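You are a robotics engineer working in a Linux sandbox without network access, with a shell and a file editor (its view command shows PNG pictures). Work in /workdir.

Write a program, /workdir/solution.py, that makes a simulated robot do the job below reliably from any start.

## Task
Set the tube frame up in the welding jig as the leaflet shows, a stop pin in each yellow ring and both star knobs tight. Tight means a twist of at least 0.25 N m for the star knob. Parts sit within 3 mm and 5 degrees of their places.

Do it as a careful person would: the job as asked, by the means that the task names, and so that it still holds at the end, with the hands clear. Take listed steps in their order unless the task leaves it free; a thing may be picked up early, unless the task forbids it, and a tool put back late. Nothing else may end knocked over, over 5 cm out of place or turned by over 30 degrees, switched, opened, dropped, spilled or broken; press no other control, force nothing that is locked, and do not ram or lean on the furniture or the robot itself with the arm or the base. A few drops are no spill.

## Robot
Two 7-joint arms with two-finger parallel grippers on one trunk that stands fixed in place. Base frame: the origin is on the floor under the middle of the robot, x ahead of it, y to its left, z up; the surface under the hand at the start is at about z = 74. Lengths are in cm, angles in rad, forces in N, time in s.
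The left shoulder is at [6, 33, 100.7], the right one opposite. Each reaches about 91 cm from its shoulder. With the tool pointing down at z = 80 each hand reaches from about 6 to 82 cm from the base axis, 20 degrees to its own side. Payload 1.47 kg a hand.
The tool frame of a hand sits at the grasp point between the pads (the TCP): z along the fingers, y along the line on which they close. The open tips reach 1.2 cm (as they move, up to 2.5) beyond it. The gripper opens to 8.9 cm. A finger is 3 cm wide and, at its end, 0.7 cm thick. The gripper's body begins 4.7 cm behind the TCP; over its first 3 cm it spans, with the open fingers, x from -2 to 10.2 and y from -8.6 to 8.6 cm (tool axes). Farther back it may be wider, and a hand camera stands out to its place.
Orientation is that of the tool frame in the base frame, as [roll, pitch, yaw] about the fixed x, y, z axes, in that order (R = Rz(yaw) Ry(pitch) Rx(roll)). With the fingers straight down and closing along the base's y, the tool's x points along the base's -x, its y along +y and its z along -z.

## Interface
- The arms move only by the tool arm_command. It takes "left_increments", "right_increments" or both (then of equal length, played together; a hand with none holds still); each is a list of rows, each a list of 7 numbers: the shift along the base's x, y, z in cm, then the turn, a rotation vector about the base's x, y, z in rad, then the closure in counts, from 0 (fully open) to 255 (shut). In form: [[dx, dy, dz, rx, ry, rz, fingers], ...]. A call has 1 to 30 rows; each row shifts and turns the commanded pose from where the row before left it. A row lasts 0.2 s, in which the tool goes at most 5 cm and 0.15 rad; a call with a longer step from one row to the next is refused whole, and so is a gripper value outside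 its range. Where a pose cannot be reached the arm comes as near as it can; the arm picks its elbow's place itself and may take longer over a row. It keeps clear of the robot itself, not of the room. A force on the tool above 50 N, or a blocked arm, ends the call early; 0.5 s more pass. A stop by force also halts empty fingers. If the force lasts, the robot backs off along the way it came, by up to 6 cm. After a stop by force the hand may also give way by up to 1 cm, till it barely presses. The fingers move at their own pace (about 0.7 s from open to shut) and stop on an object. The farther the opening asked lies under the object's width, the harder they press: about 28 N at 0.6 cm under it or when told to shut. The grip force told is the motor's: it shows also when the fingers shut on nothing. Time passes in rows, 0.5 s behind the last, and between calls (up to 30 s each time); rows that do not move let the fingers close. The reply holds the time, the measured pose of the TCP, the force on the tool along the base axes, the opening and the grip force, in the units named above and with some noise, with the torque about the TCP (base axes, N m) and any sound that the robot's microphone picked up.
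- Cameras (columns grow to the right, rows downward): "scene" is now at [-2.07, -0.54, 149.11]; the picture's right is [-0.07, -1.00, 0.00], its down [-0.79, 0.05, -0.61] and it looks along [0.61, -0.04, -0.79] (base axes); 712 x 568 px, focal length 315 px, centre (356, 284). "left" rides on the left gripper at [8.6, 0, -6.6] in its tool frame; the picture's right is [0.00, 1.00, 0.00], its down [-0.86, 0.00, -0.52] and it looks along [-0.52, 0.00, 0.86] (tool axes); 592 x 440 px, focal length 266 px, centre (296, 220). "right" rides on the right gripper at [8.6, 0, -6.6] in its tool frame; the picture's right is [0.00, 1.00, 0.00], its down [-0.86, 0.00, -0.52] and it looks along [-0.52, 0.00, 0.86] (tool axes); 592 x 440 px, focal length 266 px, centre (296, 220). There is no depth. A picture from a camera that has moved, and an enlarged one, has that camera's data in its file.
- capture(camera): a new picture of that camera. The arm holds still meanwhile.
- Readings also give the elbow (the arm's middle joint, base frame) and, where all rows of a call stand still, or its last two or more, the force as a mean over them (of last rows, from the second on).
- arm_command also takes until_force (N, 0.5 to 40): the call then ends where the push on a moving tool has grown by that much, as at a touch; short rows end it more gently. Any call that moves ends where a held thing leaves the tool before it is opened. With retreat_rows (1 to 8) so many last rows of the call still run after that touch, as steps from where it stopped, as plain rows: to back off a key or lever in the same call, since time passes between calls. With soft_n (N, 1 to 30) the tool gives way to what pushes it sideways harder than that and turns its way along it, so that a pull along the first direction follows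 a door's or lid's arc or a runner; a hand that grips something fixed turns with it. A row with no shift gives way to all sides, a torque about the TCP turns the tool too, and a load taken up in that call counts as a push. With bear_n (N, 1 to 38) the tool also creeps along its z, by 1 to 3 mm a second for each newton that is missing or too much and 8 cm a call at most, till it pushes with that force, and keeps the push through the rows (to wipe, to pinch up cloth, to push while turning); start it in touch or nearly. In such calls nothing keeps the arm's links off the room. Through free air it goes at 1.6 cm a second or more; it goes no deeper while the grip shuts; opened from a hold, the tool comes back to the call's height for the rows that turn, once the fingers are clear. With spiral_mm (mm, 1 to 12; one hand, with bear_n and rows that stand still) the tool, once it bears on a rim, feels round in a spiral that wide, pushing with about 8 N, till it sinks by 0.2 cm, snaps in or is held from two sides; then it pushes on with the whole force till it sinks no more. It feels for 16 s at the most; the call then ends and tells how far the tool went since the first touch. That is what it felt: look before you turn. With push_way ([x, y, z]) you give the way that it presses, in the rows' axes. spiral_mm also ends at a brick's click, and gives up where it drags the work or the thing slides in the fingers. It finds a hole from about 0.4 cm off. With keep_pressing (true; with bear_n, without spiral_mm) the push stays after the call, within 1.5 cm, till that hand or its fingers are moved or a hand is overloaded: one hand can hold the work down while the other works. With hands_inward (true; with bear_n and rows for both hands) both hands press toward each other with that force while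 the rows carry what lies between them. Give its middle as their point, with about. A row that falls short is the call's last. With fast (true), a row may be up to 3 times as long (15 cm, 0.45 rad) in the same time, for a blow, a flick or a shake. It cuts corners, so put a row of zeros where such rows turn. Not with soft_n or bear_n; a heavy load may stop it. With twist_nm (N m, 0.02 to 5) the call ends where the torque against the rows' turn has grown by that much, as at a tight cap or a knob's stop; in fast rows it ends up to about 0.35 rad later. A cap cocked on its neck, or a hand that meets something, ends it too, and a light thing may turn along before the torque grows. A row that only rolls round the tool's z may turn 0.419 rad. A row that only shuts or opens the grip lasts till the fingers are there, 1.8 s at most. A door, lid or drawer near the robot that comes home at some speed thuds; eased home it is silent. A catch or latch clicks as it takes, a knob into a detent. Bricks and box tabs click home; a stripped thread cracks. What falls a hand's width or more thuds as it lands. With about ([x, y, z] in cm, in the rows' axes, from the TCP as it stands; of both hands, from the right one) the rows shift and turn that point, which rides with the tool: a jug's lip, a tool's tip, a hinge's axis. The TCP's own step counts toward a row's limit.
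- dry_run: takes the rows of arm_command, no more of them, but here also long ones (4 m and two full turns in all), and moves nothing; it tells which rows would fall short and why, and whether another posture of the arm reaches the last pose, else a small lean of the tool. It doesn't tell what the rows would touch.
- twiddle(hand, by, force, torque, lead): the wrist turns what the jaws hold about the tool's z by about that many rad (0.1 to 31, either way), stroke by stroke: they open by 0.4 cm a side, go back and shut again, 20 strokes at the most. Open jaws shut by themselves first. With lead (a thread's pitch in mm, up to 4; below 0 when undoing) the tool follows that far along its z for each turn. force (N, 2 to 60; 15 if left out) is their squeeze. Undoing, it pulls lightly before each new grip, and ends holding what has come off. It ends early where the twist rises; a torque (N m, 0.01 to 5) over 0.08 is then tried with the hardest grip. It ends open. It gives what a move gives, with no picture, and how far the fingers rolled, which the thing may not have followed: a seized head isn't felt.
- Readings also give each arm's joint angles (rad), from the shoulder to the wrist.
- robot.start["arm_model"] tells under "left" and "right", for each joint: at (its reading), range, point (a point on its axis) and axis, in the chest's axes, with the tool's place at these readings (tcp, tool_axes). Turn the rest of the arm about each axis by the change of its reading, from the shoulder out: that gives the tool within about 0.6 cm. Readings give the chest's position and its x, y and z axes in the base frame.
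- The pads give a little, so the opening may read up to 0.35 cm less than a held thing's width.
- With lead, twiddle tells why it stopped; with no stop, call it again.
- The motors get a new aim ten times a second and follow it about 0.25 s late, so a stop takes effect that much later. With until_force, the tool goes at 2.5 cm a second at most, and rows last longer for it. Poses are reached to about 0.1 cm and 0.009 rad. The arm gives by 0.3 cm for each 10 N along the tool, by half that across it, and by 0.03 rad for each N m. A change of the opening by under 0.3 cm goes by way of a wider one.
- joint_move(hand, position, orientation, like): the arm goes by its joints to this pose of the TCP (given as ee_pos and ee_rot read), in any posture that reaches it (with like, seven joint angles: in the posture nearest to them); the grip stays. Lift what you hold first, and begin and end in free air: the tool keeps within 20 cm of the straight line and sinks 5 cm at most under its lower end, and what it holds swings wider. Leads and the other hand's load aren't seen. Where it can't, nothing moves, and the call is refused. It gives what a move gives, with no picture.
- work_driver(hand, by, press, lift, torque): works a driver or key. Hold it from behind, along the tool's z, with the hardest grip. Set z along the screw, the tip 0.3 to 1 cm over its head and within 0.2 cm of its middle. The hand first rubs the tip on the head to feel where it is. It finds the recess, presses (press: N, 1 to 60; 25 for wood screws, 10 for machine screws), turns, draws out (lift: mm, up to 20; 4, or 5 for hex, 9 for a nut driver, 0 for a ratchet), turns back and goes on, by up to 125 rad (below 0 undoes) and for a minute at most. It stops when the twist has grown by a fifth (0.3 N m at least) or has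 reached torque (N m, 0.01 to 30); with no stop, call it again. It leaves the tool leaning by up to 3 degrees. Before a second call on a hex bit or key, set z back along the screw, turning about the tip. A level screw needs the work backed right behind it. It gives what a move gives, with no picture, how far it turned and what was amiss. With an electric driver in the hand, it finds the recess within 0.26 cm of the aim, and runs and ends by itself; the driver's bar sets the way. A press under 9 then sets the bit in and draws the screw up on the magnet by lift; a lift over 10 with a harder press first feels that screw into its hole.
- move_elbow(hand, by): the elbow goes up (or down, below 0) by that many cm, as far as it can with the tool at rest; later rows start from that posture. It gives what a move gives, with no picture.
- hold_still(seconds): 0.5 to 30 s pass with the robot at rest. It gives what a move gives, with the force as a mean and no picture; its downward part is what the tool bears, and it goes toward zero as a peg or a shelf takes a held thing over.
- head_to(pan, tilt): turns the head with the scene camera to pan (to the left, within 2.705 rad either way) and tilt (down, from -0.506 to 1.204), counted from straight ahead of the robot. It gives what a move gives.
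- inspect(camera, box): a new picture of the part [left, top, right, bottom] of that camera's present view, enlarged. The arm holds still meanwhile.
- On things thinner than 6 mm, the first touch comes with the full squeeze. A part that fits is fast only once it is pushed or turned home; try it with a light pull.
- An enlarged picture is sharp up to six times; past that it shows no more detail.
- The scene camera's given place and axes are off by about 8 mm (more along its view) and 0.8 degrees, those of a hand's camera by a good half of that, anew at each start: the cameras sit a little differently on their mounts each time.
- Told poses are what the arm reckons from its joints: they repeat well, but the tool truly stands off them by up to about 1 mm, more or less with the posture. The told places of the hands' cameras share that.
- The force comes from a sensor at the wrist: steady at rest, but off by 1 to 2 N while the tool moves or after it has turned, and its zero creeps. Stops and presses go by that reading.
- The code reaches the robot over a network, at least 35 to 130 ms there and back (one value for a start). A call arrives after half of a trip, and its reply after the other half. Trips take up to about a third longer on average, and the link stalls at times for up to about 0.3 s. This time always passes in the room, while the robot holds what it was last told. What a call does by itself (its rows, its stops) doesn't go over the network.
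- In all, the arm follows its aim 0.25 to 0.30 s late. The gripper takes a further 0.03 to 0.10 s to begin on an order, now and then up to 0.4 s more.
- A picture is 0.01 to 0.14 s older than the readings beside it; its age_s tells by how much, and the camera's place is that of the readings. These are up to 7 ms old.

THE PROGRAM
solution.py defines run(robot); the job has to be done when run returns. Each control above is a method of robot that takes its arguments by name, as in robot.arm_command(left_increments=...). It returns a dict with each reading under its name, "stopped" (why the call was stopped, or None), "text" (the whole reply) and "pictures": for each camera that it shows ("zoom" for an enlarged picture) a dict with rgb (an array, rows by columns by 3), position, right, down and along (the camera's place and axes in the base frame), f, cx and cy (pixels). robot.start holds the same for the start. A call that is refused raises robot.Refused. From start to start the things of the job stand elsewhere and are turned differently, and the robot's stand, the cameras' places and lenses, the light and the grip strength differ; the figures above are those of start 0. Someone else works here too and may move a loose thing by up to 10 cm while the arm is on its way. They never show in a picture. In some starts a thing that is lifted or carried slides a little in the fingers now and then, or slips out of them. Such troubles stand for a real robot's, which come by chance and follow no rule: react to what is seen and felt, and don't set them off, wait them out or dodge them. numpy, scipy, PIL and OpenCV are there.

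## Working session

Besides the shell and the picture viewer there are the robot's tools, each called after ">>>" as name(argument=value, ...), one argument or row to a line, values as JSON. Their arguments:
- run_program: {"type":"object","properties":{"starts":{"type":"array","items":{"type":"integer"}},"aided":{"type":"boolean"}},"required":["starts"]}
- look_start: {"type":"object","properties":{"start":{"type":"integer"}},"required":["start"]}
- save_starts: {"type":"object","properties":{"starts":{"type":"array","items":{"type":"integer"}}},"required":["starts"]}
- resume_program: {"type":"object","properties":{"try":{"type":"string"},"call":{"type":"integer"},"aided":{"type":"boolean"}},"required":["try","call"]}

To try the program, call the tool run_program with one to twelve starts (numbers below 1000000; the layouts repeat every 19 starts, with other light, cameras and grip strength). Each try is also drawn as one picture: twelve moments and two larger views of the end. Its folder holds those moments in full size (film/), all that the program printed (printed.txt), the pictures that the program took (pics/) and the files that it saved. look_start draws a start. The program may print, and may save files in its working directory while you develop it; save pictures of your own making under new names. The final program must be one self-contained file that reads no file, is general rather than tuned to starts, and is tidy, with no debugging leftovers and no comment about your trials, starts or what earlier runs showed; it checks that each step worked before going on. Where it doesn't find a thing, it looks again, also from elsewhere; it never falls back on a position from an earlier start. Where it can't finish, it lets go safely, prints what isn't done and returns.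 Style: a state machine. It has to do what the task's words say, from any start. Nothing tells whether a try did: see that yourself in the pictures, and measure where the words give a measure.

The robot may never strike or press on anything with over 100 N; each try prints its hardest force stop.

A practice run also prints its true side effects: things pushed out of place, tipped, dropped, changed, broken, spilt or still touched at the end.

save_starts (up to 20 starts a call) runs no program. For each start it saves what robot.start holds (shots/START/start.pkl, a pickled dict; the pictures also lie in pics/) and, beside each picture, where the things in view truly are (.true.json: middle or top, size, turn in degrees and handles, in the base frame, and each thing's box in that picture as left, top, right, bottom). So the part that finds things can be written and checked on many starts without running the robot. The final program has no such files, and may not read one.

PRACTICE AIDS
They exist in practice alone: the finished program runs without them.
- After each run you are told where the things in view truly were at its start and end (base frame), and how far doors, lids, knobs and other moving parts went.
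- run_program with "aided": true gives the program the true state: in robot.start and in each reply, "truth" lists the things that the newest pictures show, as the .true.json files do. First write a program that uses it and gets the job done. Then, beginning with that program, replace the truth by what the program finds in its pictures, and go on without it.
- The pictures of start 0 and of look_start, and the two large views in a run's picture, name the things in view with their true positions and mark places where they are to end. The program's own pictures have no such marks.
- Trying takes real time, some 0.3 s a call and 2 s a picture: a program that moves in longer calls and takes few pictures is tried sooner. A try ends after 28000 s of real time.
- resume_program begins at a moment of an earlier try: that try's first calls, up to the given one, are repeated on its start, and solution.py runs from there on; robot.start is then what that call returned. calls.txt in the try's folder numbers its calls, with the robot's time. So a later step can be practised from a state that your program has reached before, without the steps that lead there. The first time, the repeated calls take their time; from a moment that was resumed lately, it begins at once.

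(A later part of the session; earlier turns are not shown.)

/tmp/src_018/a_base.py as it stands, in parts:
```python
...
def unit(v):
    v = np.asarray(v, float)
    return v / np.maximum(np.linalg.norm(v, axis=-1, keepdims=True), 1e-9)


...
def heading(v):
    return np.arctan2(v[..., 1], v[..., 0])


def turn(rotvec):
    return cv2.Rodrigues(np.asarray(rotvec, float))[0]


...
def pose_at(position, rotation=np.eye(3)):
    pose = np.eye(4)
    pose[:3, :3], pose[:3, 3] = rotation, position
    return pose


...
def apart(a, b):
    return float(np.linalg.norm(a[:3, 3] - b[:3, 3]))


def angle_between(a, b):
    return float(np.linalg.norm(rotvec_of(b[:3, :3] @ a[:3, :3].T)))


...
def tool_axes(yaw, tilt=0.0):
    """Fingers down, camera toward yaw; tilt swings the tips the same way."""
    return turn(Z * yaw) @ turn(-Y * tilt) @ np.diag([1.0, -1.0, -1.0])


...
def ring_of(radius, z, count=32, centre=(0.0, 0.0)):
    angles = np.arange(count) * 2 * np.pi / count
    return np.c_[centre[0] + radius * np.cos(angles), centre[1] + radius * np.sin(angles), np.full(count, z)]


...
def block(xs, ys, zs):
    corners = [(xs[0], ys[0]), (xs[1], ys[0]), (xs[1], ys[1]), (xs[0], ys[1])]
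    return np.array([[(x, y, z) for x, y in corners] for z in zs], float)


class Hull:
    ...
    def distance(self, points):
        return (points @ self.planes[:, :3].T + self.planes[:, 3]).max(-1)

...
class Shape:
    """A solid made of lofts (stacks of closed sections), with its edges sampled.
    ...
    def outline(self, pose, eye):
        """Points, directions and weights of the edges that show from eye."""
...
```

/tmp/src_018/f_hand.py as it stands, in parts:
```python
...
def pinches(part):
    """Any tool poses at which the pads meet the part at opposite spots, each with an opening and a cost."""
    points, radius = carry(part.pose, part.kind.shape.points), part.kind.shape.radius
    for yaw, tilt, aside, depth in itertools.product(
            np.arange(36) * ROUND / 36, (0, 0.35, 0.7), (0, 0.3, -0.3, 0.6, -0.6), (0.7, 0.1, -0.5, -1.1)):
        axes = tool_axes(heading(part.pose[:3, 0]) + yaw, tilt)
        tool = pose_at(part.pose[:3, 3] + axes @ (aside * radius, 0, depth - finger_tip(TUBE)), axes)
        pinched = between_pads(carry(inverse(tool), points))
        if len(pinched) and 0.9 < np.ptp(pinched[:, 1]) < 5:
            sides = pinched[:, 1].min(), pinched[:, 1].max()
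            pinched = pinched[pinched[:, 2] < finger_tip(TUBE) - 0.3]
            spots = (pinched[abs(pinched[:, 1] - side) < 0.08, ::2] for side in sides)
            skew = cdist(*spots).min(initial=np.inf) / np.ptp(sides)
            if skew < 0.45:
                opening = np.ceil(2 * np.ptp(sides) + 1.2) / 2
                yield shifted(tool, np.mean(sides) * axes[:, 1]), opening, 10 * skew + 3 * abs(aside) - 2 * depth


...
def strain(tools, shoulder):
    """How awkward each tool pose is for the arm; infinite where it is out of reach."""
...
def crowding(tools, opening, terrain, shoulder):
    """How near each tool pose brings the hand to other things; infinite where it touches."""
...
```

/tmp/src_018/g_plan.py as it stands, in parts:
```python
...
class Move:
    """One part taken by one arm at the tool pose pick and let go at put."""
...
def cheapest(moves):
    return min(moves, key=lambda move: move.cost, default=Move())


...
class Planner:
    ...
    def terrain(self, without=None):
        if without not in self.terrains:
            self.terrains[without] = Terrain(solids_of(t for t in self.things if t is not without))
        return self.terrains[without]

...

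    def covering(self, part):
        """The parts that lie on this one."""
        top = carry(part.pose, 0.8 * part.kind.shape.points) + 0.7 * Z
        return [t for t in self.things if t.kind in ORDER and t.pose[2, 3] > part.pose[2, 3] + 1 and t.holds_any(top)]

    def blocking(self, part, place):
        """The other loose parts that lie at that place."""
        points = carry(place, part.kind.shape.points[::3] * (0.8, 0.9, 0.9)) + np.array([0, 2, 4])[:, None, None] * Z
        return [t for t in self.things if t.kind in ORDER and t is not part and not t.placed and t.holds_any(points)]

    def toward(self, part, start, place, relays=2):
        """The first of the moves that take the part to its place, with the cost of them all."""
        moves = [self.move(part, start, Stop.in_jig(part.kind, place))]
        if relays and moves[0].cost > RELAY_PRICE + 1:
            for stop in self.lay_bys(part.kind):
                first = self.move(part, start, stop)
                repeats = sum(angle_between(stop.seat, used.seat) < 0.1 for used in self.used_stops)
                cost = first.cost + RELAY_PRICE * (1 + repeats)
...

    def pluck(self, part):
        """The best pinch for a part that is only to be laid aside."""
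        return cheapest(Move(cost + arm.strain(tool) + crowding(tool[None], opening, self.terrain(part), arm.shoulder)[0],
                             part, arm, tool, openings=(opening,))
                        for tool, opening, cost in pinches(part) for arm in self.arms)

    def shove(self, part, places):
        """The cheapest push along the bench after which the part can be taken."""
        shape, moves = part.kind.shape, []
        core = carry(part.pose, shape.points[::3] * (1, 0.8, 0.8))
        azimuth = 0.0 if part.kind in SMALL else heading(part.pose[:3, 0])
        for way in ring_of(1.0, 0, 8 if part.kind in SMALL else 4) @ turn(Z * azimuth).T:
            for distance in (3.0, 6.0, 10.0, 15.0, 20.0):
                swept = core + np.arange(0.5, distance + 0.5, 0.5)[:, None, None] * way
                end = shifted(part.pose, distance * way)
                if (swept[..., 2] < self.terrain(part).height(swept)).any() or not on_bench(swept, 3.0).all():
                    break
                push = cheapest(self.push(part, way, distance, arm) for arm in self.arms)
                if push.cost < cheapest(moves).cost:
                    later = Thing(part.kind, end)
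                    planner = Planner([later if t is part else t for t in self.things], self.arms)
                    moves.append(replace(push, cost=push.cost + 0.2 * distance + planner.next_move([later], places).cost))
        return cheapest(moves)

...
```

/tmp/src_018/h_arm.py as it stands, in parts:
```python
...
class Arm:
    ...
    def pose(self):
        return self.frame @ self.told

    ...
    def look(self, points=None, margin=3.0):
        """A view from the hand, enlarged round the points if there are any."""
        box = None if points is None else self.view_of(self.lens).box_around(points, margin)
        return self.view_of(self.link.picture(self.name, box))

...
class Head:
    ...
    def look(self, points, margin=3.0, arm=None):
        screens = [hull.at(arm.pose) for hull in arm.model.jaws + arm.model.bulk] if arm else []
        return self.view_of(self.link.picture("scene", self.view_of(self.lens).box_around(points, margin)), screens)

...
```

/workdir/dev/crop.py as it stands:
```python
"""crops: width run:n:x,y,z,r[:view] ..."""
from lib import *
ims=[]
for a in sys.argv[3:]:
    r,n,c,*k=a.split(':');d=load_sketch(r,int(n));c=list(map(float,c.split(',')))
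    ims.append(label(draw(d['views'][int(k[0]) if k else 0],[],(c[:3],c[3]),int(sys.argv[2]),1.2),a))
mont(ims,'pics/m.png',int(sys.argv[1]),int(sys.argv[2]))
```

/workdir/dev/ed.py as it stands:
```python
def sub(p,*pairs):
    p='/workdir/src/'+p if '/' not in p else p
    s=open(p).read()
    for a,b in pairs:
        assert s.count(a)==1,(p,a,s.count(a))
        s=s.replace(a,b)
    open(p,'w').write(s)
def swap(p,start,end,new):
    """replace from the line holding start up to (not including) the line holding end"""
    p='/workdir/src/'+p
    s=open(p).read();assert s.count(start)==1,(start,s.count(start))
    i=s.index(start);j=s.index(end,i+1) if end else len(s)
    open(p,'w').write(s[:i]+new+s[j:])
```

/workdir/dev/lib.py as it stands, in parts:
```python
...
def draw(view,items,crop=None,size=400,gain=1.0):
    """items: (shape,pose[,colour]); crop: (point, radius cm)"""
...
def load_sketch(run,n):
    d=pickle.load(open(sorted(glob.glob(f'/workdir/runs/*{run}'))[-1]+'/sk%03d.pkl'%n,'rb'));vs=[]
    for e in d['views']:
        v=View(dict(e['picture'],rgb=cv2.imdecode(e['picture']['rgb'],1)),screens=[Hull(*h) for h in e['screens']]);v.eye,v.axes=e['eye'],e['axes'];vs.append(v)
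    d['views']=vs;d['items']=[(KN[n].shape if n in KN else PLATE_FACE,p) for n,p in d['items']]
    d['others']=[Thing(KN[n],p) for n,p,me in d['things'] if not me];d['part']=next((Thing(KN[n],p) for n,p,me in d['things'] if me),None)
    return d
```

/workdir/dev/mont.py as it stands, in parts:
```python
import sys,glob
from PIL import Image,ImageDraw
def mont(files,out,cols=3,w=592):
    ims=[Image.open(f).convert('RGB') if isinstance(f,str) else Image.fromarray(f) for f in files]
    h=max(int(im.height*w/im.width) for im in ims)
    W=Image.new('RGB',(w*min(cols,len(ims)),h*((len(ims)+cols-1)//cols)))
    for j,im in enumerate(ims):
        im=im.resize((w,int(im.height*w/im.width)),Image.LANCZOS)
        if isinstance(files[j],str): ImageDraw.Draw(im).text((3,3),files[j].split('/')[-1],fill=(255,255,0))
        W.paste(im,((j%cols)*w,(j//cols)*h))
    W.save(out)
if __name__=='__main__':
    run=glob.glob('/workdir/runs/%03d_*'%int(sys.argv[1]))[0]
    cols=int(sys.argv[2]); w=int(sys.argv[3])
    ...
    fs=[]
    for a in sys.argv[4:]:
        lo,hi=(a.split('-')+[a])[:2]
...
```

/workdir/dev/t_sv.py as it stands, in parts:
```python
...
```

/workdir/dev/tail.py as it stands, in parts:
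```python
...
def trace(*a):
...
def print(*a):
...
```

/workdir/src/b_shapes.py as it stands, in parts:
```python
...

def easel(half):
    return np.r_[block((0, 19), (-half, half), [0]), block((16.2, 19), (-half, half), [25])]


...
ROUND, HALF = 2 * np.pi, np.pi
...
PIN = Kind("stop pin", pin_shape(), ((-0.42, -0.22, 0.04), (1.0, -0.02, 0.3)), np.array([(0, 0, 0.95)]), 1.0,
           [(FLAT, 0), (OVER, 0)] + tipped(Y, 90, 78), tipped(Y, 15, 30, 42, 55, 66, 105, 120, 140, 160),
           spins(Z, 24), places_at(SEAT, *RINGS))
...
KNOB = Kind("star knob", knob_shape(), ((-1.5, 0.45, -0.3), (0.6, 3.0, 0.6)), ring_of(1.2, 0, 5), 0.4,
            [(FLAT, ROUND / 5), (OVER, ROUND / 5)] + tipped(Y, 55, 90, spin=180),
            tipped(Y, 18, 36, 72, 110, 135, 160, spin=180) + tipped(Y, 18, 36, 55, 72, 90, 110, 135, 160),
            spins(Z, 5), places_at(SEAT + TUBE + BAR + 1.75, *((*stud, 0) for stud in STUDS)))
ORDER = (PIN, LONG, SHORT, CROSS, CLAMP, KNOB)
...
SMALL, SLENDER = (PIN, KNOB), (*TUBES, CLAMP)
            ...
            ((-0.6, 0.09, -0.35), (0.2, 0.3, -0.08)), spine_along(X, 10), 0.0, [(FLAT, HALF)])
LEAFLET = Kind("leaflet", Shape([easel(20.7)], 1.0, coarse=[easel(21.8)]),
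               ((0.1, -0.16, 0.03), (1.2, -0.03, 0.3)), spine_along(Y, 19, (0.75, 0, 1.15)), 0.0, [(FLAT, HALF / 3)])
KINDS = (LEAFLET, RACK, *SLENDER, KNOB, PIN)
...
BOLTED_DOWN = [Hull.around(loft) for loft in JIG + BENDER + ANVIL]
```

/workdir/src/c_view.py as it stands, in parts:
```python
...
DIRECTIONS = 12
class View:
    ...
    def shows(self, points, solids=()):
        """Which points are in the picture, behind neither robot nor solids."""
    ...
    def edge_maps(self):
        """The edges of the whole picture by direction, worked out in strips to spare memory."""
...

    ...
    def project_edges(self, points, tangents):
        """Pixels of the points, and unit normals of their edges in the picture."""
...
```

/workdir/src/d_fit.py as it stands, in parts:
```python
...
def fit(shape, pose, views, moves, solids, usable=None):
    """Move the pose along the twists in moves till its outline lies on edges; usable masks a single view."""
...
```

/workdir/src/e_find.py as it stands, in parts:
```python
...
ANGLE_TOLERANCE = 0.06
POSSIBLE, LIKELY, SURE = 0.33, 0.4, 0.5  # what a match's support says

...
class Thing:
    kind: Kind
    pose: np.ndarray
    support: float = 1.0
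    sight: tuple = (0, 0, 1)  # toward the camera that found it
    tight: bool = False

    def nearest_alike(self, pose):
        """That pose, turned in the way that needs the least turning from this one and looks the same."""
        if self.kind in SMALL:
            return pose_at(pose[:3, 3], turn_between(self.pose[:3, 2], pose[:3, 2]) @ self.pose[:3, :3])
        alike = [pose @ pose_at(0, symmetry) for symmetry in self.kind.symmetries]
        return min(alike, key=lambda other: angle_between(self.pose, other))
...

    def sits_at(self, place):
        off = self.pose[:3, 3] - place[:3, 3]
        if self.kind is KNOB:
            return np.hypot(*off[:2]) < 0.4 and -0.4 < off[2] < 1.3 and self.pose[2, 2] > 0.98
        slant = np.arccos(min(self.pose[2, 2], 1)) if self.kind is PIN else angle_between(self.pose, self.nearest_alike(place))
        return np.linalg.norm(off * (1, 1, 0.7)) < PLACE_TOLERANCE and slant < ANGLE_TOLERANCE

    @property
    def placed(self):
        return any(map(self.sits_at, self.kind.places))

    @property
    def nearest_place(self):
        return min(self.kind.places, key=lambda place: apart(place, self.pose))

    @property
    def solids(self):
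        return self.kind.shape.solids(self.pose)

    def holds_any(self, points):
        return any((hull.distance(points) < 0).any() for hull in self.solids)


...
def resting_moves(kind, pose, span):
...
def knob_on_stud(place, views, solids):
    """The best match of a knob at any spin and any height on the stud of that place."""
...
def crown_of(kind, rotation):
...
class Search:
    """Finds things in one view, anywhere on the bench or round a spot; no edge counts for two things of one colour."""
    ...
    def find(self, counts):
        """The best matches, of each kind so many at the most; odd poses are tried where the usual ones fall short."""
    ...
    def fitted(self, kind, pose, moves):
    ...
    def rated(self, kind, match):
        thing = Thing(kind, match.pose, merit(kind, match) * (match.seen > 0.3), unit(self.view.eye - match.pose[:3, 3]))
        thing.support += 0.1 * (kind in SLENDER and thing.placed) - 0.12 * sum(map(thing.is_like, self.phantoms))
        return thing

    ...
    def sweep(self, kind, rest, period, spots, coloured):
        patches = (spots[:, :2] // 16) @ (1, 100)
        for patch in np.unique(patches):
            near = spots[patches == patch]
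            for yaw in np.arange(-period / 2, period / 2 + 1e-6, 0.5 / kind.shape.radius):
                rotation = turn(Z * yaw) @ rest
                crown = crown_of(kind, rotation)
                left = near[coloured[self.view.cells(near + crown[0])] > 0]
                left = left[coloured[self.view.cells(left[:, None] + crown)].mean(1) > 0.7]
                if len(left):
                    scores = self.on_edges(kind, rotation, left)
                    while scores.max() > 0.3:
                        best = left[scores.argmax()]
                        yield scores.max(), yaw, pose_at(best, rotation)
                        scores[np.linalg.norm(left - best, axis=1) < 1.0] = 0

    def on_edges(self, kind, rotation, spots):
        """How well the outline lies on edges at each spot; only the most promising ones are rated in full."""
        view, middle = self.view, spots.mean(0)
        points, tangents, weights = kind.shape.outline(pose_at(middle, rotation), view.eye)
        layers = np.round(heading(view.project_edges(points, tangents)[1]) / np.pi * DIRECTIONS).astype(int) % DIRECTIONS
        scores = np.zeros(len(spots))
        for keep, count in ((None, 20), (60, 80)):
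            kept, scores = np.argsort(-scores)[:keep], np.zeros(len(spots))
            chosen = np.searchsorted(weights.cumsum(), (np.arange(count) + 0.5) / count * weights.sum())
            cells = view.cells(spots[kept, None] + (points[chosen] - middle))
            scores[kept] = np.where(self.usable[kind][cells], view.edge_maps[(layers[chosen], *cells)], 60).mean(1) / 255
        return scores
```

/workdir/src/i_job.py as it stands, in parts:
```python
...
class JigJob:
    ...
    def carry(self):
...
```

```bash
cd /workdir && python3 - <<'EOF'
import sys;sys.path.insert(0,'dev')
from ed import *
sub('src/e_find.py',
("""                    scores = self.on_edges(kind, rotation, left)
""","""                    left, scores = self.on_edges(kind, rotation, left)
"""))
s=open('src/e_find.py').read()
i=s.index("    def on_edges")
s=s[:i]+'''    def on_edges(self, kind, rotation, spots):
        """Finer spots round the most promising ones, and how well the outline lies on edges at each."""
        view, middle = self.view, spots.mean(0)
        points, tangents, weights = kind.shape.outline(pose_at(middle, rotation), view.eye)
        layers = np.round(heading(view.project_edges(points, tangents)[1]) / np.pi * DIRECTIONS).astype(int) % DIRECTIONS

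        def scores(spots, count):
            chosen = np.searchsorted(weights.cumsum(), (np.arange(count) + 0.5) / count * weights.sum())
            cells = view.cells(spots[:, None] + (points[chosen] - middle))
            return np.where(self.usable[kind][cells], view.edge_maps[(layers[chosen], *cells)], 60).mean(1) / 255

        finer = (spots[np.argsort(-scores(spots, 20))[:40], None] + ring_of(0.09, 0, 4)).reshape(-1, 3)
        return finer, scores(finer, 80)
'''
open('src/e_find.py','w').write(s)
EOF
(python3 dev/t_sv.py 018_start32:40 017_start22:23 018_start24:54 016_start18:70 018_start33:78 > /tmp/a.txt &
python3 dev/t_sv.py 018_start26:81 018_start26:91 018_start31:58 018_start34:77 016_start6:118 016_start15:43 > /tmp/b.txt; wait); cat /tmp/a.txt /tmp/b.txt; cat dev/t_find.py | head -40; cat dev/par.sh
```

```text
018_start32:40 56s 21 lost []
    stop pin [-2.19  3.7   1.07] [ 0.    0.04 -1.  ] [-0.11 -0.99 -0.04] 0.47
017_start22:23 46s 21 lost []
    stop pin [13.41 32.76 -2.14] [ 0.17  0.   -0.99] [0.99 0.02 0.17] 0.59
    stop pin [-22.92  11.98  -2.06] [ 0.01 -0.01 -1.  ] [-0.7   0.71 -0.01] 0.56
    stop pin [ 9.09 13.14  1.41] [-0.11  0.15 -0.98] [ 0.69 -0.7  -0.18] 0.39
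018_start24:54 6s 21 lost []
    cross tube [  2.81 -11.05   2.42] [ 0.87 -0.43  0.25] [-0.3  -0.06  0.95] 0.50
016_start18:70 7s 21 lost []
    cross tube [ 1.04 -5.51  2.39] [0.97 0.1  0.22] [-0.22 -0.    0.98] 0.56
018_start33:78 4s 21 lost []
    star knob [ 5.76 13.94  4.17] [ 0.6 -0.8  0. ] [0. 0. 1.] 0.63
    star knob [ 0.61 -7.55  5.53] [0.11 0.1  0.99] [-0.99  0.11  0.1 ] 0.63
018_start26:81 9s 21 lost []
    star knob [ 1.05 10.15  1.91] [ 0.23 -0.6  -0.77] [ 0.2  -0.74  0.64] 0.52
018_start26:91 6s 21 lost [('star knob', array([0.  , 7.5 , 5.35]), False)]
    star knob [ 0.56 -7.55  5.58] [0.12 0.11 0.99] [-0.99  0.11  0.11] 0.64
    star knob [-3.2   4.13  1.79] [-0.02  0.69  0.72] [ 0.02 -0.72  0.69] 0.54
018_start31:58 7s 21 lost []
    clamp bar [0.02 7.55 3.  ] [1.   0.01 0.  ] [0. 0. 1.] 0.85
    clamp bar [-1.19 14.8   3.02] [ 1.   -0.03  0.  ] [0. 0. 1.] 0.70
018_start34:77 6s 21 lost []
    star knob [-0.03  7.5   6.22] [ 1.   -0.01  0.  ] [0. 0. 1.] 0.62
    star knob [4.3  4.25 1.79] [0.1  0.26 0.96] [-0.44 -0.85  0.28] 0.59
016_start6:118 9s 20 lost []
    star knob [ 4.09 -4.43  2.2 ] [ 0.01 -0.   -1.  ] [ 0.7  -0.72  0.01] 0.49
016_start15:43 17s 21 lost []
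    long tube [-4.92 -9.26  2.19] [-0.31 -0.95 -0.08] [-0.01 -0.08  1.  ] 0.69
from lib import *
cv2.setNumThreads(1)
for s in map(int,sys.argv[1:]):
    v,V,cal,T=pano(s);t0=time.time()
    S=Search(v,[]);txt='%d:'%s;out=[]
    for k,n in ((LEAFLET,1),(RACK,1),(KNOB,2),(CLAMP,2),(LONG,2),(SHORT,2),(CROSS,1),(PIN,11)):
        t1=time.time();F=S.find(k,n);txt+=' %s(%.0fs)'%(k.name[:5],time.time()-t1);out+=F[:10]
        for i,f in enumerate(F):
            txt+=' %s%.2f'%('|'*(i==10),f.support)
            if k in(PIN,LONG,SHORT,CLAMP):
                c=carry(f.pose,[0,0,-.1*(k is PIN)]);t=min((t for t in T if t['name'][:4]==k.name[:4]),key=lambda t:np.linalg.norm(t['p']-c));d=np.linalg.norm(t['p']-c);tl=np.degrees(np.arccos(np.clip(f.pose[2,2],-1,1)))
                if d>(1 if k is not PIN else .7) or abs(tl-t['tilt'])>10: txt+='[%s%.0f,%.0f,%.0f d%.1f T%d/%d]'%('!'*(i<10),*c,d,tl,t['tilt'])
    txt=txt[:3]+txt[txt.index(' stop'):]+' MISSED '+str([(t['p'].round(1).tolist(),t['tilt']) for t in T if t['name']=='stop pin' and min(np.linalg.norm(f.pose[:3,3]-t['p']) for f in F)>1.5])
    print(txt,'%.0fs'%(time.time()-t0),__import__('resource').getrusage(0).ru_maxrss//1000,flush=True)
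    pickle.dump([(t.kind.name,t.pose,t.support) for t in out],open(f'data/found{s}.pkl','wb'))
export OMP_NUM_THREADS=1 OPENBLAS_NUM_THREADS=1; (python3 $1 0 1 2 3 4 5 6 7 8 > /tmp/a.txt 2>&1 &  python3 $1 9 10 11 12 13 14 15 16 17 18 > /tmp/b.txt 2>&1; wait); cat /tmp/a.txt /tmp/b.txt
```

```bash
cd /workdir && cat > dev/t_first.py <<'EOF'
from lib import *
cv2.setNumThreads(1)
for r in sys.argv[1:]:
    d=load_sketch(r,1);v=d['views'][0];t0=time.time()
    F=Search(v,[]).find({k:max(len(k.places),1) for k in KINDS})
    old=d['others'];txt=''
    for f in F:
        o=min((t for t in old if t.kind is f.kind),key=lambda t:apart(t.pose,f.pose))
        if apart(o.pose,f.pose)>.3 or angle_between(f.pose,f.nearest_alike(o.pose))>.15: txt+=' [%s %s %.2f d%.1f a%.2f]'%(f.kind.name,f.pose[:3,3],f.support,apart(o.pose,f.pose),angle_between(f.pose,f.nearest_alike(o.pose)))
    print(r,len(F),len(old),'min %.2f'%min(f.support for f in F if f.kind in ORDER),'%.0fs'%(time.time()-t0),txt,flush=True)
EOF
export OMP_NUM_THREADS=1 OPENBLAS_NUM_THREADS=1
R=($(ls runs | grep -E '^01[5678]|014_start1[3467]')); n=${#R[@]}; (python3 dev/t_first.py ${R[@]:0:$((n/2))} > /tmp/a.txt 2>&1 & python3 dev/t_first.py ${R[@]:$((n/2))} > /tmp/b.txt 2>&1; wait); cat /tmp/a.txt /tmp/b.txt
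```

```text
Still running in the background as job /tmp/bash_jobs.1000/e1bcf3d85cba (pid 1745).
```

```bash
cd /workdir && cat /tmp/bash_jobs.1000/e1bcf3d85cba/stdout | cut -c1-260; python3 dev/crop.py 3 400 018_start33:78:0.6,-7.5,4,7 018_start26:91:0.6,-7.5,4,7 018_start26:91:-3,4,2,7 018_start34:77:4,4,2,7 018_start26:81:1,10,2,7 016_start6:118:4,-4,2,7
```

```text
014_start13 21 21 min 0.49 41s 
014_start14 21 21 min 0.44 47s  [leaflet [19.42 -5.21 -3.25] 0.70 d1.1 a0.00]
014_start16 21 21 min 0.52 22s 
014_start17 21 21 min 0.57 22s 
015_start0 21 21 min 0.39 44s 
015_start1 21 21 min 0.49 48s 
015_start10 21 21 min 0.51 18s  [leaflet [18.71  0.14 -3.25] 0.66 d1.0 a0.00]
015_start12 21 21 min 0.47 51s  [leaflet [17.78  4.22 -3.25] 0.71 d0.4 a0.00]
015_start2 21 21 min 0.52 50s  [leaflet [20.37  0.38 -3.25] 0.72 d1.0 a0.00]
015_start3 21 21 min 0.51 20s 
015_start4 21 21 min 0.44 48s 
015_start5 21 21 min 0.45 48s 
Traceback (most recent call last):
  File "/workdir/dev/t_first.py", line 4, in <module>
    d=load_sketch(r,1);v=d['views'][0];t0=time.time()
  File "/workdir/dev/lib.py", line 38, in load_sketch
    d=pickle.load(open(sorted(glob.glob(f'/workdir/runs/*{run}'))[-1]+'/sk%03d.pkl'%n,'rb'));vs=[]
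                  ~~~~^^^^^^^^^^^^^^^^^^^^^^^^^^^^^^^^^^^^^^^^^^^^^^^^^^^^^^^^^^^^^^^^^^^^^
FileNotFoundError: [Errno 2] No such file or directory: '/workdir/runs/015_start6/sk001.pkl'
016_start6 21 21 min 0.47 44s 
017_start20 21 21 min 0.44 44s 
017_start21 21 21 min 0.51 43s 
017_start22 21 21 min 0.52 16s 
017_start23 21 21 min 0.48 45s  [stop pin [12.22 23.33 -2.07] 0.48 d0.2 a0.31]
017_start25 21 21 min 0.46 42s 
017_start30 21 21 min 0.49 51s  [leaflet [19.26  3.12 -3.25] 0.69 d1.0 a0.00]
017_start34 21 21 min 0.41 51s  [stop pin [ 7.05 22.05 -1.49] 0.52 d0.4 a0.02]
017_start37 21 21 min 0.56 20s 
018_start23 21 21 min 0.48 41s 
018_start24 21 21 min 0.47 49s  [leaflet [20.36 -0.57 -3.25] 0.68 d1.0 a0.00]
018_start26 21 21 min 0.49 53s 
018_start27 21 21 min 0.45 51s  [leaflet [20.38 -0.68 -3.25] 0.69 d1.0 a0.00]
018_start29 21 21 min 0.53 25s  [leaflet [18.71  0.13 -3.25] 0.65 d1.3 a0.00]
018_start31 21 21 min 0.51 25s 
018_start32 21 21 min 0.45 51s 
018_start33 21 21 min 0.43 56s 
018_start34 21 21 min 0.42 55s  [leaflet [20.35 -0.43 -3.25] 0.66 d1.0 a0.00]
018_start35 21 21 min 0.48 53s  [leaflet [19.62  0.19 -3.25] 0.71 d1.4 a0.00]
```

View /workdir/pics/m.png

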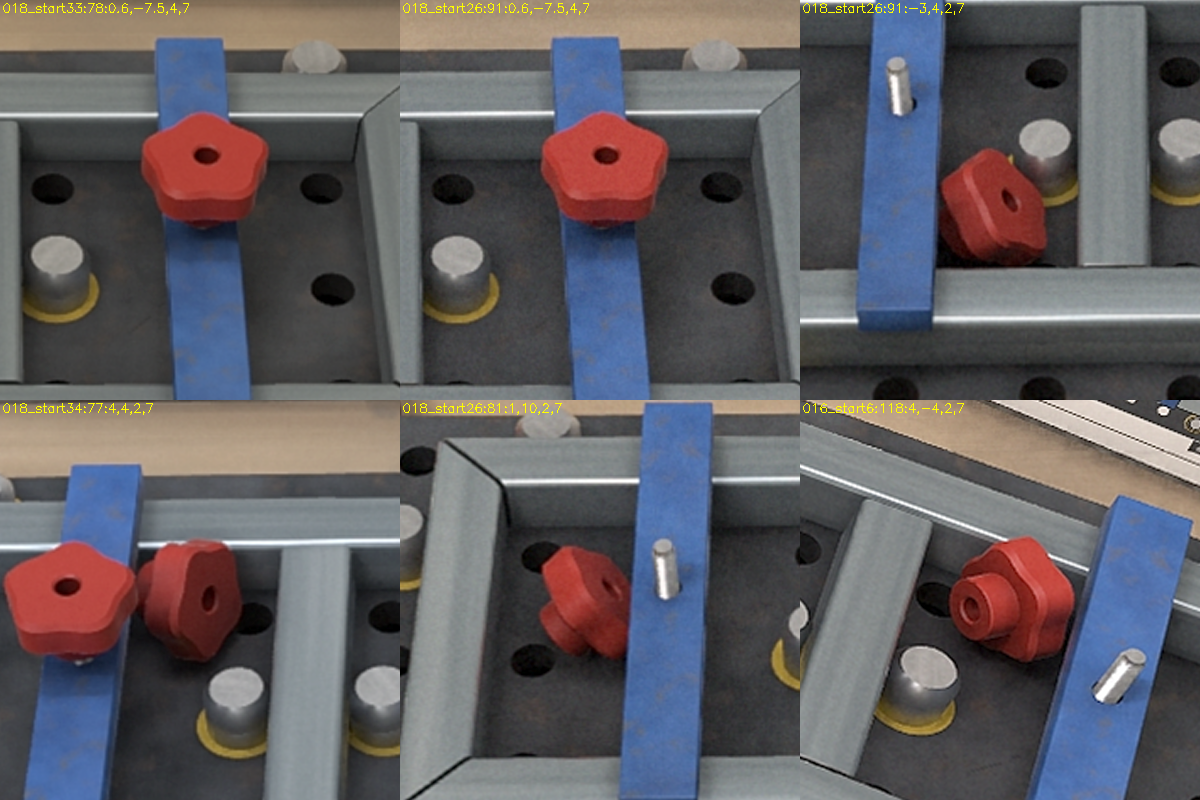

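```bash
cd /workdir && cat > dev/t_dbg.py <<'EOF'
from lib import *
cv2.setNumThreads(1)
d=load_sketch('018_start33',78);v=d['views'][0]
placed=[t for t in load_sketch('018_start33',77)['others'] if t.placed]
S=Search(v,placed)
for seat in KNOB.places:
    m=knob_on_stud(seat,[v],S.solids);print(m.pose[:3,3],m.support,m.seen,S.rated(KNOB,m).support)
    m2=S.fitted(KNOB,m.pose,resting_moves(KNOB,m.pose,.2));print(m2.support,m2.seen)
    core=carry(m.pose,.5*KNOB.shape.points[::5]);print([t.kind.name for t in S.things if t.holds_any(core)],v.shows(m.pose[:3,3]+crown_of(KNOB,m.pose[:3,:3]),S.solids))
    if seat[1,3]<0: ims=[draw(v,[(KNOB.shape,m.pose)],(m.pose[:3,3],3.5),400)]
for r in ('018_start24','018_start35'):
    d=load_sketch(r,1);v=d['views'][0]
    old=next(t for t in d['others'] if t.kind is LEAFLET)
    S=Search(v,[]);new=S.find({LEAFLET:1})[0]
    print(old.pose[:3,3],new.pose[:3,3],fit(LEAFLET.shape,old.pose,[v],resting_moves(LEAFLET,old.pose,.2),BOLTED_DOWN).support,new.support)
    for y in (-20,20): ims.append(draw(v,[(LEAFLET.shape,old.pose),(LEAFLET.shape,new.pose,(255,0,0))],(carry(old.pose,[2,y,1]),7),400))
mont(ims,'pics/m.png',3,400)
EOF
python3 dev/t_dbg.py
```

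```text
[ 0.01 -7.47  6.17] 0.6176652099582005 1.0 0.6176652099582005
0.6111627885748153 1.0
[] [ True  True  True  True  True]
[-0.03  7.65  5.  ] 0.17423290249383566 0.9200184760616463 0.17423290249383566
0.1032860791275167 0.9195709725898419
[] [ True  True  True  True  True]
[20.36  0.46 -3.25] [20.36 -0.57 -3.25] 0.8523626542871965 0.6830424647496763
[20.86 -0.41 -3.25] [19.62  0.19 -3.25] 0.7231434553744529 0.7135255154166729
```

View /workdir/pics/m.png

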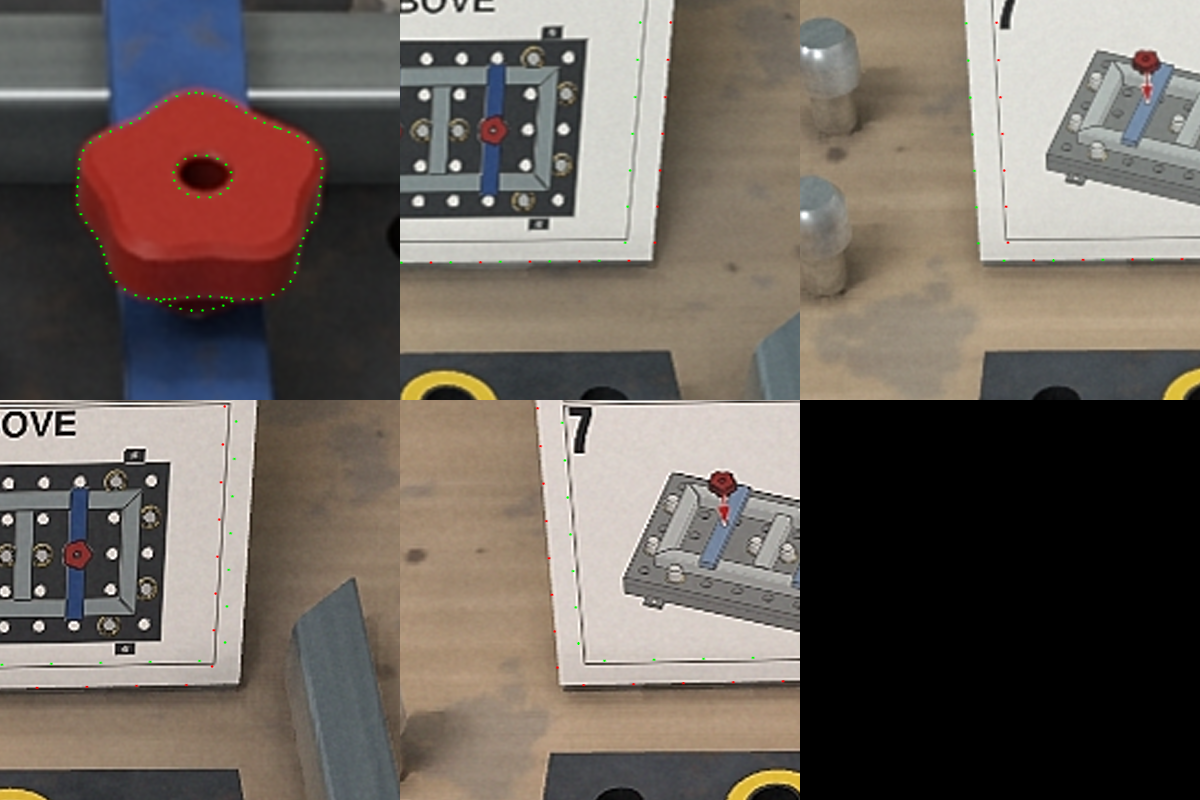

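```bash
cd /workdir && python3 - <<'EOF'
import sys;sys.path.insert(0,'dev')
from ed import *
sub('src/b_shapes.py',
("""def easel(half):
    return np.r_[block((0, 19), (-half, half), [0]), block((16.2, 19), (-half, half), [25])]
""","""def leaflet_shape():
    easel = np.r_[block((0, 19), (-21.75, 21.75), [0]), block((16.2, 19), (-21.75, 21.75), [25])]
    border = np.array([(0.57, -20.7, 0.88), (0.57, 20.7, 0.88), (15.6, 20.7, 24.1), (15.6, -20.7, 24.1)])
    return Shape([easel], 1.0, [(border, unit((-25, 0, 16.2)))])
"""),
("""Shape([easel(20.7)], 1.0, coarse=[easel(21.8)]),
               ((0.1, -0.16, 0.03), (1.2, -0.03, 0.3)), spine""","""leaflet_shape(), ((0.1, -0.16, 0.03), (1.2, -0.03, 0.3)),
               spine"""))
sub('src/e_find.py',
("(kind in SLENDER and thing.placed)","(kind is not PIN and thing.placed)"),
("""    @property
    def nearest_place""","""    @property
    def strayed(self):
        \"\"\"Whether this is a part that lies loose on the plate.\"\"\"
        on_plate = (abs(carry(self.pose, 0.8 * self.kind.shape.points)[:, :2]) < (12, 19.5)).all(1).any()
        return self.kind in ORDER and self.support > LIKELY and on_plate and not self.placed

    @property
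    def nearest_place"""))
sub('src/f_hand.py',
("""    for yaw, tilt, aside, depth in itertools.product(
            np.arange(36) * ROUND / 36, (0, 0.35, 0.7), (0, 0.3, -0.3, 0.6, -0.6), (0.7, 0.1, -0.5, -1.1)):
        axes = tool_axes(heading(part.pose[:3, 0]) + yaw, tilt)
""","""    rolls = (0, 0.3, -0.3, 0.55, -0.55) if part.kind in SMALL else (0,)
    for yaw, roll, tilt, aside, depth in itertools.product(
            np.arange(36) * ROUND / 36, rolls, (0, 0.35, 0.7), (0, 0.3, -0.3, 0.6, -0.6), (0.7, 0.1, -0.5, -1.1)):
        axes = turn(Z * (heading(part.pose[:3, 0]) + yaw)) @ turn(X * roll) @ tool_axes(0, tilt)
"""))
swap('src/g_plan.py',"    def covering","    def blocking",'''    def covering(self, part):
        """The parts that lie over this one."""
        rising = carry(part.pose, 0.9 * part.kind.shape.points[::2]) + np.arange(0.7, 6, 0.7)[:, None, None] * Z
        higher = [t for t in self.things if t.kind in ORDER and t.pose[2, 3] > part.pose[2, 3] + 0.5]
        return [t for t in higher if t.holds_any(rising)]

    def topmost(self, parts):
        """Those of the parts that lie open, and for the others what has to come off them first."""
        return [top for part in parts for top in self.topmost(self.covering(part)) or [part]]

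    def beside(self, parts, kind):
        """The other things of that kind within a finger's breadth of the parts."""
        bodies = [carry(part.pose, part.kind.shape.points) for part in parts]
        return [t for t in self.things if t.kind is kind and t not in parts
                and any(t.holds_any(body, 2.5) for body in bodies)]

''')
swap('src/g_plan.py',"    def pluck","    def shove",'''    def pluck(self, part):
        """The best pinch for a part that is only to be laid aside; none is ruled out before a close look."""
        worst = np.inf if part.support == MEASURED else 50.0
        return cheapest(Move(cost + arm.strain(tool) + min(*crowding(tool[None], gap, self.terrain(part), arm.shoulder), worst),
                             part, arm, tool, openings=(gap,))
                        for tool, gap, cost in pinches(part) for arm in self.arms)

    def clearing(self, parts, places):
        """The pinch that does most for parts that cannot be moved: at their places, at themselves or beside them."""
        blocking = [t for part in parts for place in places for t in self.blocking(part, place)]
        for group in (blocking, parts, *(self.beside(parts, kind) for kind in reversed(ORDER))):
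            move = cheapest(self.pluck(t) for t in set(self.topmost(group)) if not t.tight)
            if move.cost < np.inf:
                return move
        return Move()

''')
sub('src/e_find.py',
("POSSIBLE, LIKELY, SURE = 0.33, 0.4, 0.5  # what a match's support says","POSSIBLE, LIKELY, SURE, MEASURED = 0.33, 0.4, 0.5, 1.0  # what a thing's support says"),
("    support: float = 1.0\n","    support: float = MEASURED\n"),
("""    def holds_any(self, points):
        return any((hull.distance(points) < 0).any()""","""    def holds_any(self, points, margin=0.0):
        return any((hull.distance(points) < margin).any()"""))
EOF
cat dev/t_plan.py; ls dev
```

```text
from lib import *
cv2.setNumThreads(1)
KN={k.name:k for k in ORDER+(RACK,LEAFLET)}
cal=pickle.load(open('data/cal.pkl','rb'))
class A:
    def __init__(s,n,pl): s.name=n;s.shoulder=carry(inverse(pl),[6,33 if n=='L' else -33,100.7]);s.parked=False;s.midline=-pl[1,3]
    def strain(s,t): return strain(t,s.shoulder)
for s in map(int,sys.argv[1:]):
    th=[Thing(KN[n],P,su) for n,P,su in pickle.load(open(f'data/found{s}.pkl','rb'))]
    arms=[A(n,cal[s]['scene'][1]) for n in 'LR'];txt='%d:'%s;t0=time.time()
    for k in ORDER:
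        parts=[t for t in th if t.kind is k];pls=list(k.places);txt+=' '+k.name[:5].upper()
        for _ in range(25):
            if not parts: break
            m=Planner(th,arms).next_move(parts,pls)
            if not np.isfinite(m.cost):
                t1=time.time();sh=Planner(th,arms).shove(parts[0],pls)
                if np.isfinite(sh.cost):
                    d=sh.put[:3,3]-sh.pick[:3,3];txt+=' SHOVE%.0f %s %s %s %.0fs'%(sh.cost,sh.pick[:3,3],sh.pick[:3,2],d,time.time()-t1);parts[0].pose=shifted(parts[0].pose,d-unit(d));continue
            if not np.isfinite(m.cost): txt+=' !!STUCK'+str([(p.pose[:3,3].round(1).tolist(),p.pose[:3,2].round(2).tolist()) for p in parts]);break
            ln=lambda T:np.degrees(np.arccos(min(1,-T[2,2])))
            if m.cost>3.5: txt+=' %s%.0f%s'%(m.arm.name,m.cost,'' if m.stop.final else '*')+('(%d>%d)'%(ln(m.pick)+.1,ln(m.put)+.1) if ln(m.pick)+ln(m.put)>1 else '')
            g=m.stop.rest
            if m.stop.final:
                i=int(np.argmin([apart(g,p) for p in pls]));g=pls.pop(i);parts.remove(m.part)
            m.part.pose=g
    print(txt,'%.0fs'%(time.time()-t0),flush=True)
base0.py
build.py
cal0.py
cal5.pkl
collect.py
crop.py
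ed.py
jig.py
lib.py
m2.py
meas.py
mont.py
par.sh
sk.py
t.py
t_cal.py
t_col.py
t_dbg.py
t_find.py
t_first.py
t_mosaic.py
t_plan.py
t_sk.py
t_sv.py
t_wrist.py
tail.py
tv.sh
x_drop.py
x_keys.py
x_short.pyTraceback (most recent call last):
  File "<stdin>", line 34, in <module>
  File "/workdir/dev/ed.py", line 11, in swap
    s=open(p).read();assert s.count(start)==1,(start,s.count(start))
      ~~~~^^^
FileNotFoundError: [Errno 2] No such file or directory: '/workdir/src/src/g_plan.py'
```

```bash
cd /workdir && cat dev/ed.py; grep -n "leaflet_shape\|strayed\|rolls = " src/*.py
```

```text
def sub(p,*pairs):
    p='/workdir/src/'+p if '/' not in p else p
    s=open(p).read()
    for a,b in pairs:
        assert s.count(a)==1,(p,a,s.count(a))
        s=s.replace(a,b)
    open(p,'w').write(s)
def swap(p,start,end,new):
    """replace from the line holding start up to (not including) the line holding end"""
    p='/workdir/src/'+p
    s=open(p).read();assert s.count(start)==1,(start,s.count(start))
    i=s.index(start);j=s.index(end,i+1) if end else len(s)
    open(p,'w').write(s[:i]+new+s[j:])
src/b_shapes.py:57:def leaflet_shape():
src/b_shapes.py:128:LEAFLET = Kind("leaflet", leaflet_shape(), ((0.1, -0.16, 0.03), (1.2, -0.03, 0.3)),
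src/e_find.py:42:    def strayed(self):
src/f_hand.py:109:    rolls = (0, 0.3, -0.3, 0.55, -0.55) if part.kind in SMALL else (0,)
src/i_job.py:274:            rolls = (0, 0.4, -0.4) if kind in SLENDER else (0,)
```

```bash
cd /workdir && sed -i "s|    p='/workdir/src/'+p$|    p='/workdir/src/'+p if '/' not in p else p|" dev/ed.py && python3 - <<'EOF'
import sys;sys.path.insert(0,'dev')
from ed import *
swap('src/g_plan.py',"    def covering","    def blocking",'''    def covering(self, part):
        """The parts that lie over this one."""
        rising = carry(part.pose, 0.9 * part.kind.shape.points[::2]) + np.arange(0.7, 6, 0.7)[:, None, None] * Z
        higher = [t for t in self.things if t.kind in ORDER and t.pose[2, 3] > part.pose[2, 3] + 0.5]
        return [t for t in higher if t.holds_any(rising)]

    def topmost(self, parts):
        """Those of the parts that lie open, and for the others what has to come off them first."""
        return [top for part in parts for top in self.topmost(self.covering(part)) or [part]]

    def beside(self, part):
        """The parts within a finger's breadth of this one; placed ones only if it lies in the jig."""
        body = carry(part.pose, part.kind.shape.points)
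        others = [t for t in self.things if t.kind in ORDER and t is not part and (part.strayed or not t.placed)]
        return [t for t in others if t.holds_any(body, 2.5)]

''')
swap('src/g_plan.py',"    def pluck","    def shove",'''    def pluck(self, part):
        """The best pinch for a part that is only to be laid aside; none is ruled out before a close look."""
        worst, moves = np.inf if part.support == MEASURED else 50.0, []
        for (tool, opening, cost), arm in itertools.product(pinches(part), self.arms):
            cost += arm.strain(tool)
            if cost < cheapest(moves).cost:
                cost += min(*crowding(tool[None], opening, self.terrain(part), arm.shoulder), worst)
                moves = [cheapest([*moves, Move(cost, part, arm, tool, openings=(opening,))])]
        return cheapest(moves)

    def clearing(self, parts):
        """A pinch that helps parts which cannot be moved: at what blocks their places, at them or beside them."""
        blocking = [t for part in parts for place in part.kind.places for t in self.blocking(part, place)]
        beside = [t for part in parts for t in self.beside(part)]
        for group in (blocking, parts, *([t for t in beside if t.kind is kind] for kind in reversed(ORDER))):
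            move = cheapest(self.pluck(t) for t in set(self.topmost(group)) if not t.tight)
            if move.cost < np.inf:
                return move
        return Move()

''')
sub('src/e_find.py',
("POSSIBLE, LIKELY, SURE = 0.33, 0.4, 0.5  # what a match's support says","POSSIBLE, LIKELY, SURE, MEASURED = 0.33, 0.4, 0.5, 1.0  # what a thing's support says"),
("    support: float = 1.0\n","    support: float = MEASURED\n"),
("""    def holds_any(self, points):
        return any((hull.distance(points) < 0).any()""","""    def holds_any(self, points, margin=0.0):
        return any((hull.distance(points) < margin).any()"""))
EOF
cat > dev/stat.py <<'EOF'
import glob,re,collections,numpy as np
S=collections.defaultdict(list)
for f in sorted(glob.glob('/workdir/runs/01[6-9]*/trace.txt')+glob.glob('/workdir/runs/0[2-9]*/trace.txt')):
    k=None
    for l in open(f):
        m=re.match(r'(move|pluck) (\w+ \w+) .*?\[(.*?)\] \[(.*?)\]',l)
        if m:
            p=np.array(m[3].split(),float);a=np.array(m[4].split(),float)
            k=m[2]+(' tilted' if abs(a[2])<.999 and m[2] in('stop pin','star knob') else '')+(' jig' if abs(p[0])<12.5 and abs(p[1])<20 else '')
        if l.startswith('examined') and k: S[k].append(float(l.split(']')[1].split()[0]))
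for k in sorted(S):
    v=np.sort(S[k]);print(k,len(v),v[:12],np.percentile(v,[25,50,100]).round(2))
EOF
mv dev/stat.py dev/t_stat.py; python3 dev/t_stat.py
```

```text
clamp bar 35 [0.79 0.81 0.82 0.83 0.83 0.83 0.84 0.84 0.84 0.84 0.84 0.85] [0.84 0.86 0.91]
clamp bar jig 6 [0.31 0.36 0.7  0.75 0.78 0.8 ] [0.44 0.72 0.8 ]
cross tube 43 [0.55 0.56 0.57 0.58 0.63 0.63 0.64 0.64 0.65 0.65 0.69 0.69] [0.69 0.75 0.94]
cross tube jig 5 [0.5  0.54 0.59 0.66 0.77] [0.54 0.59 0.77]
long tube 91 [0.31 0.36 0.38 0.42 0.46 0.47 0.48 0.59 0.6  0.63 0.63 0.64] [0.66 0.71 0.87]
long tube jig 14 [0.46 0.46 0.46 0.49 0.55 0.59 0.63 0.65 0.72 0.77 0.8  0.83] [0.5  0.64 0.87]
short tube 82 [0.09 0.22 0.23 0.24 0.27 0.28 0.28 0.3  0.3  0.4  0.41 0.43] [0.67 0.73 0.97]
short tube jig 5 [0.64 0.7  0.71 0.73 0.73] [0.7  0.71 0.73]
star knob 32 [0.23 0.48 0.71 0.73 0.73 0.73 0.74 0.74 0.75 0.75 0.75 0.75] [0.75 0.76 0.85]
star knob tilted 1 [0.82] [0.82 0.82 0.82]
star knob tilted jig 1 [0.78] [0.78 0.78 0.78]
stop pin 232 [0.13 0.5  0.54 0.55 0.56 0.57 0.57 0.57 0.57 0.58 0.59 0.59] [0.65 0.69 0.81]
stop pin jig 12 [0.44 0.53 0.55 0.57 0.58 0.61 0.61 0.62 0.64 0.64 0.66 0.73] [0.56 0.61 0.73]
stop pin tilted 51 [0.22 0.57 0.58 0.58 0.59 0.59 0.59 0.6  0.61 0.61 0.62 0.62] [0.63 0.65 0.83]
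stop pin tilted jig 2 [0.18 0.62] [0.29 0.4  0.62]
```

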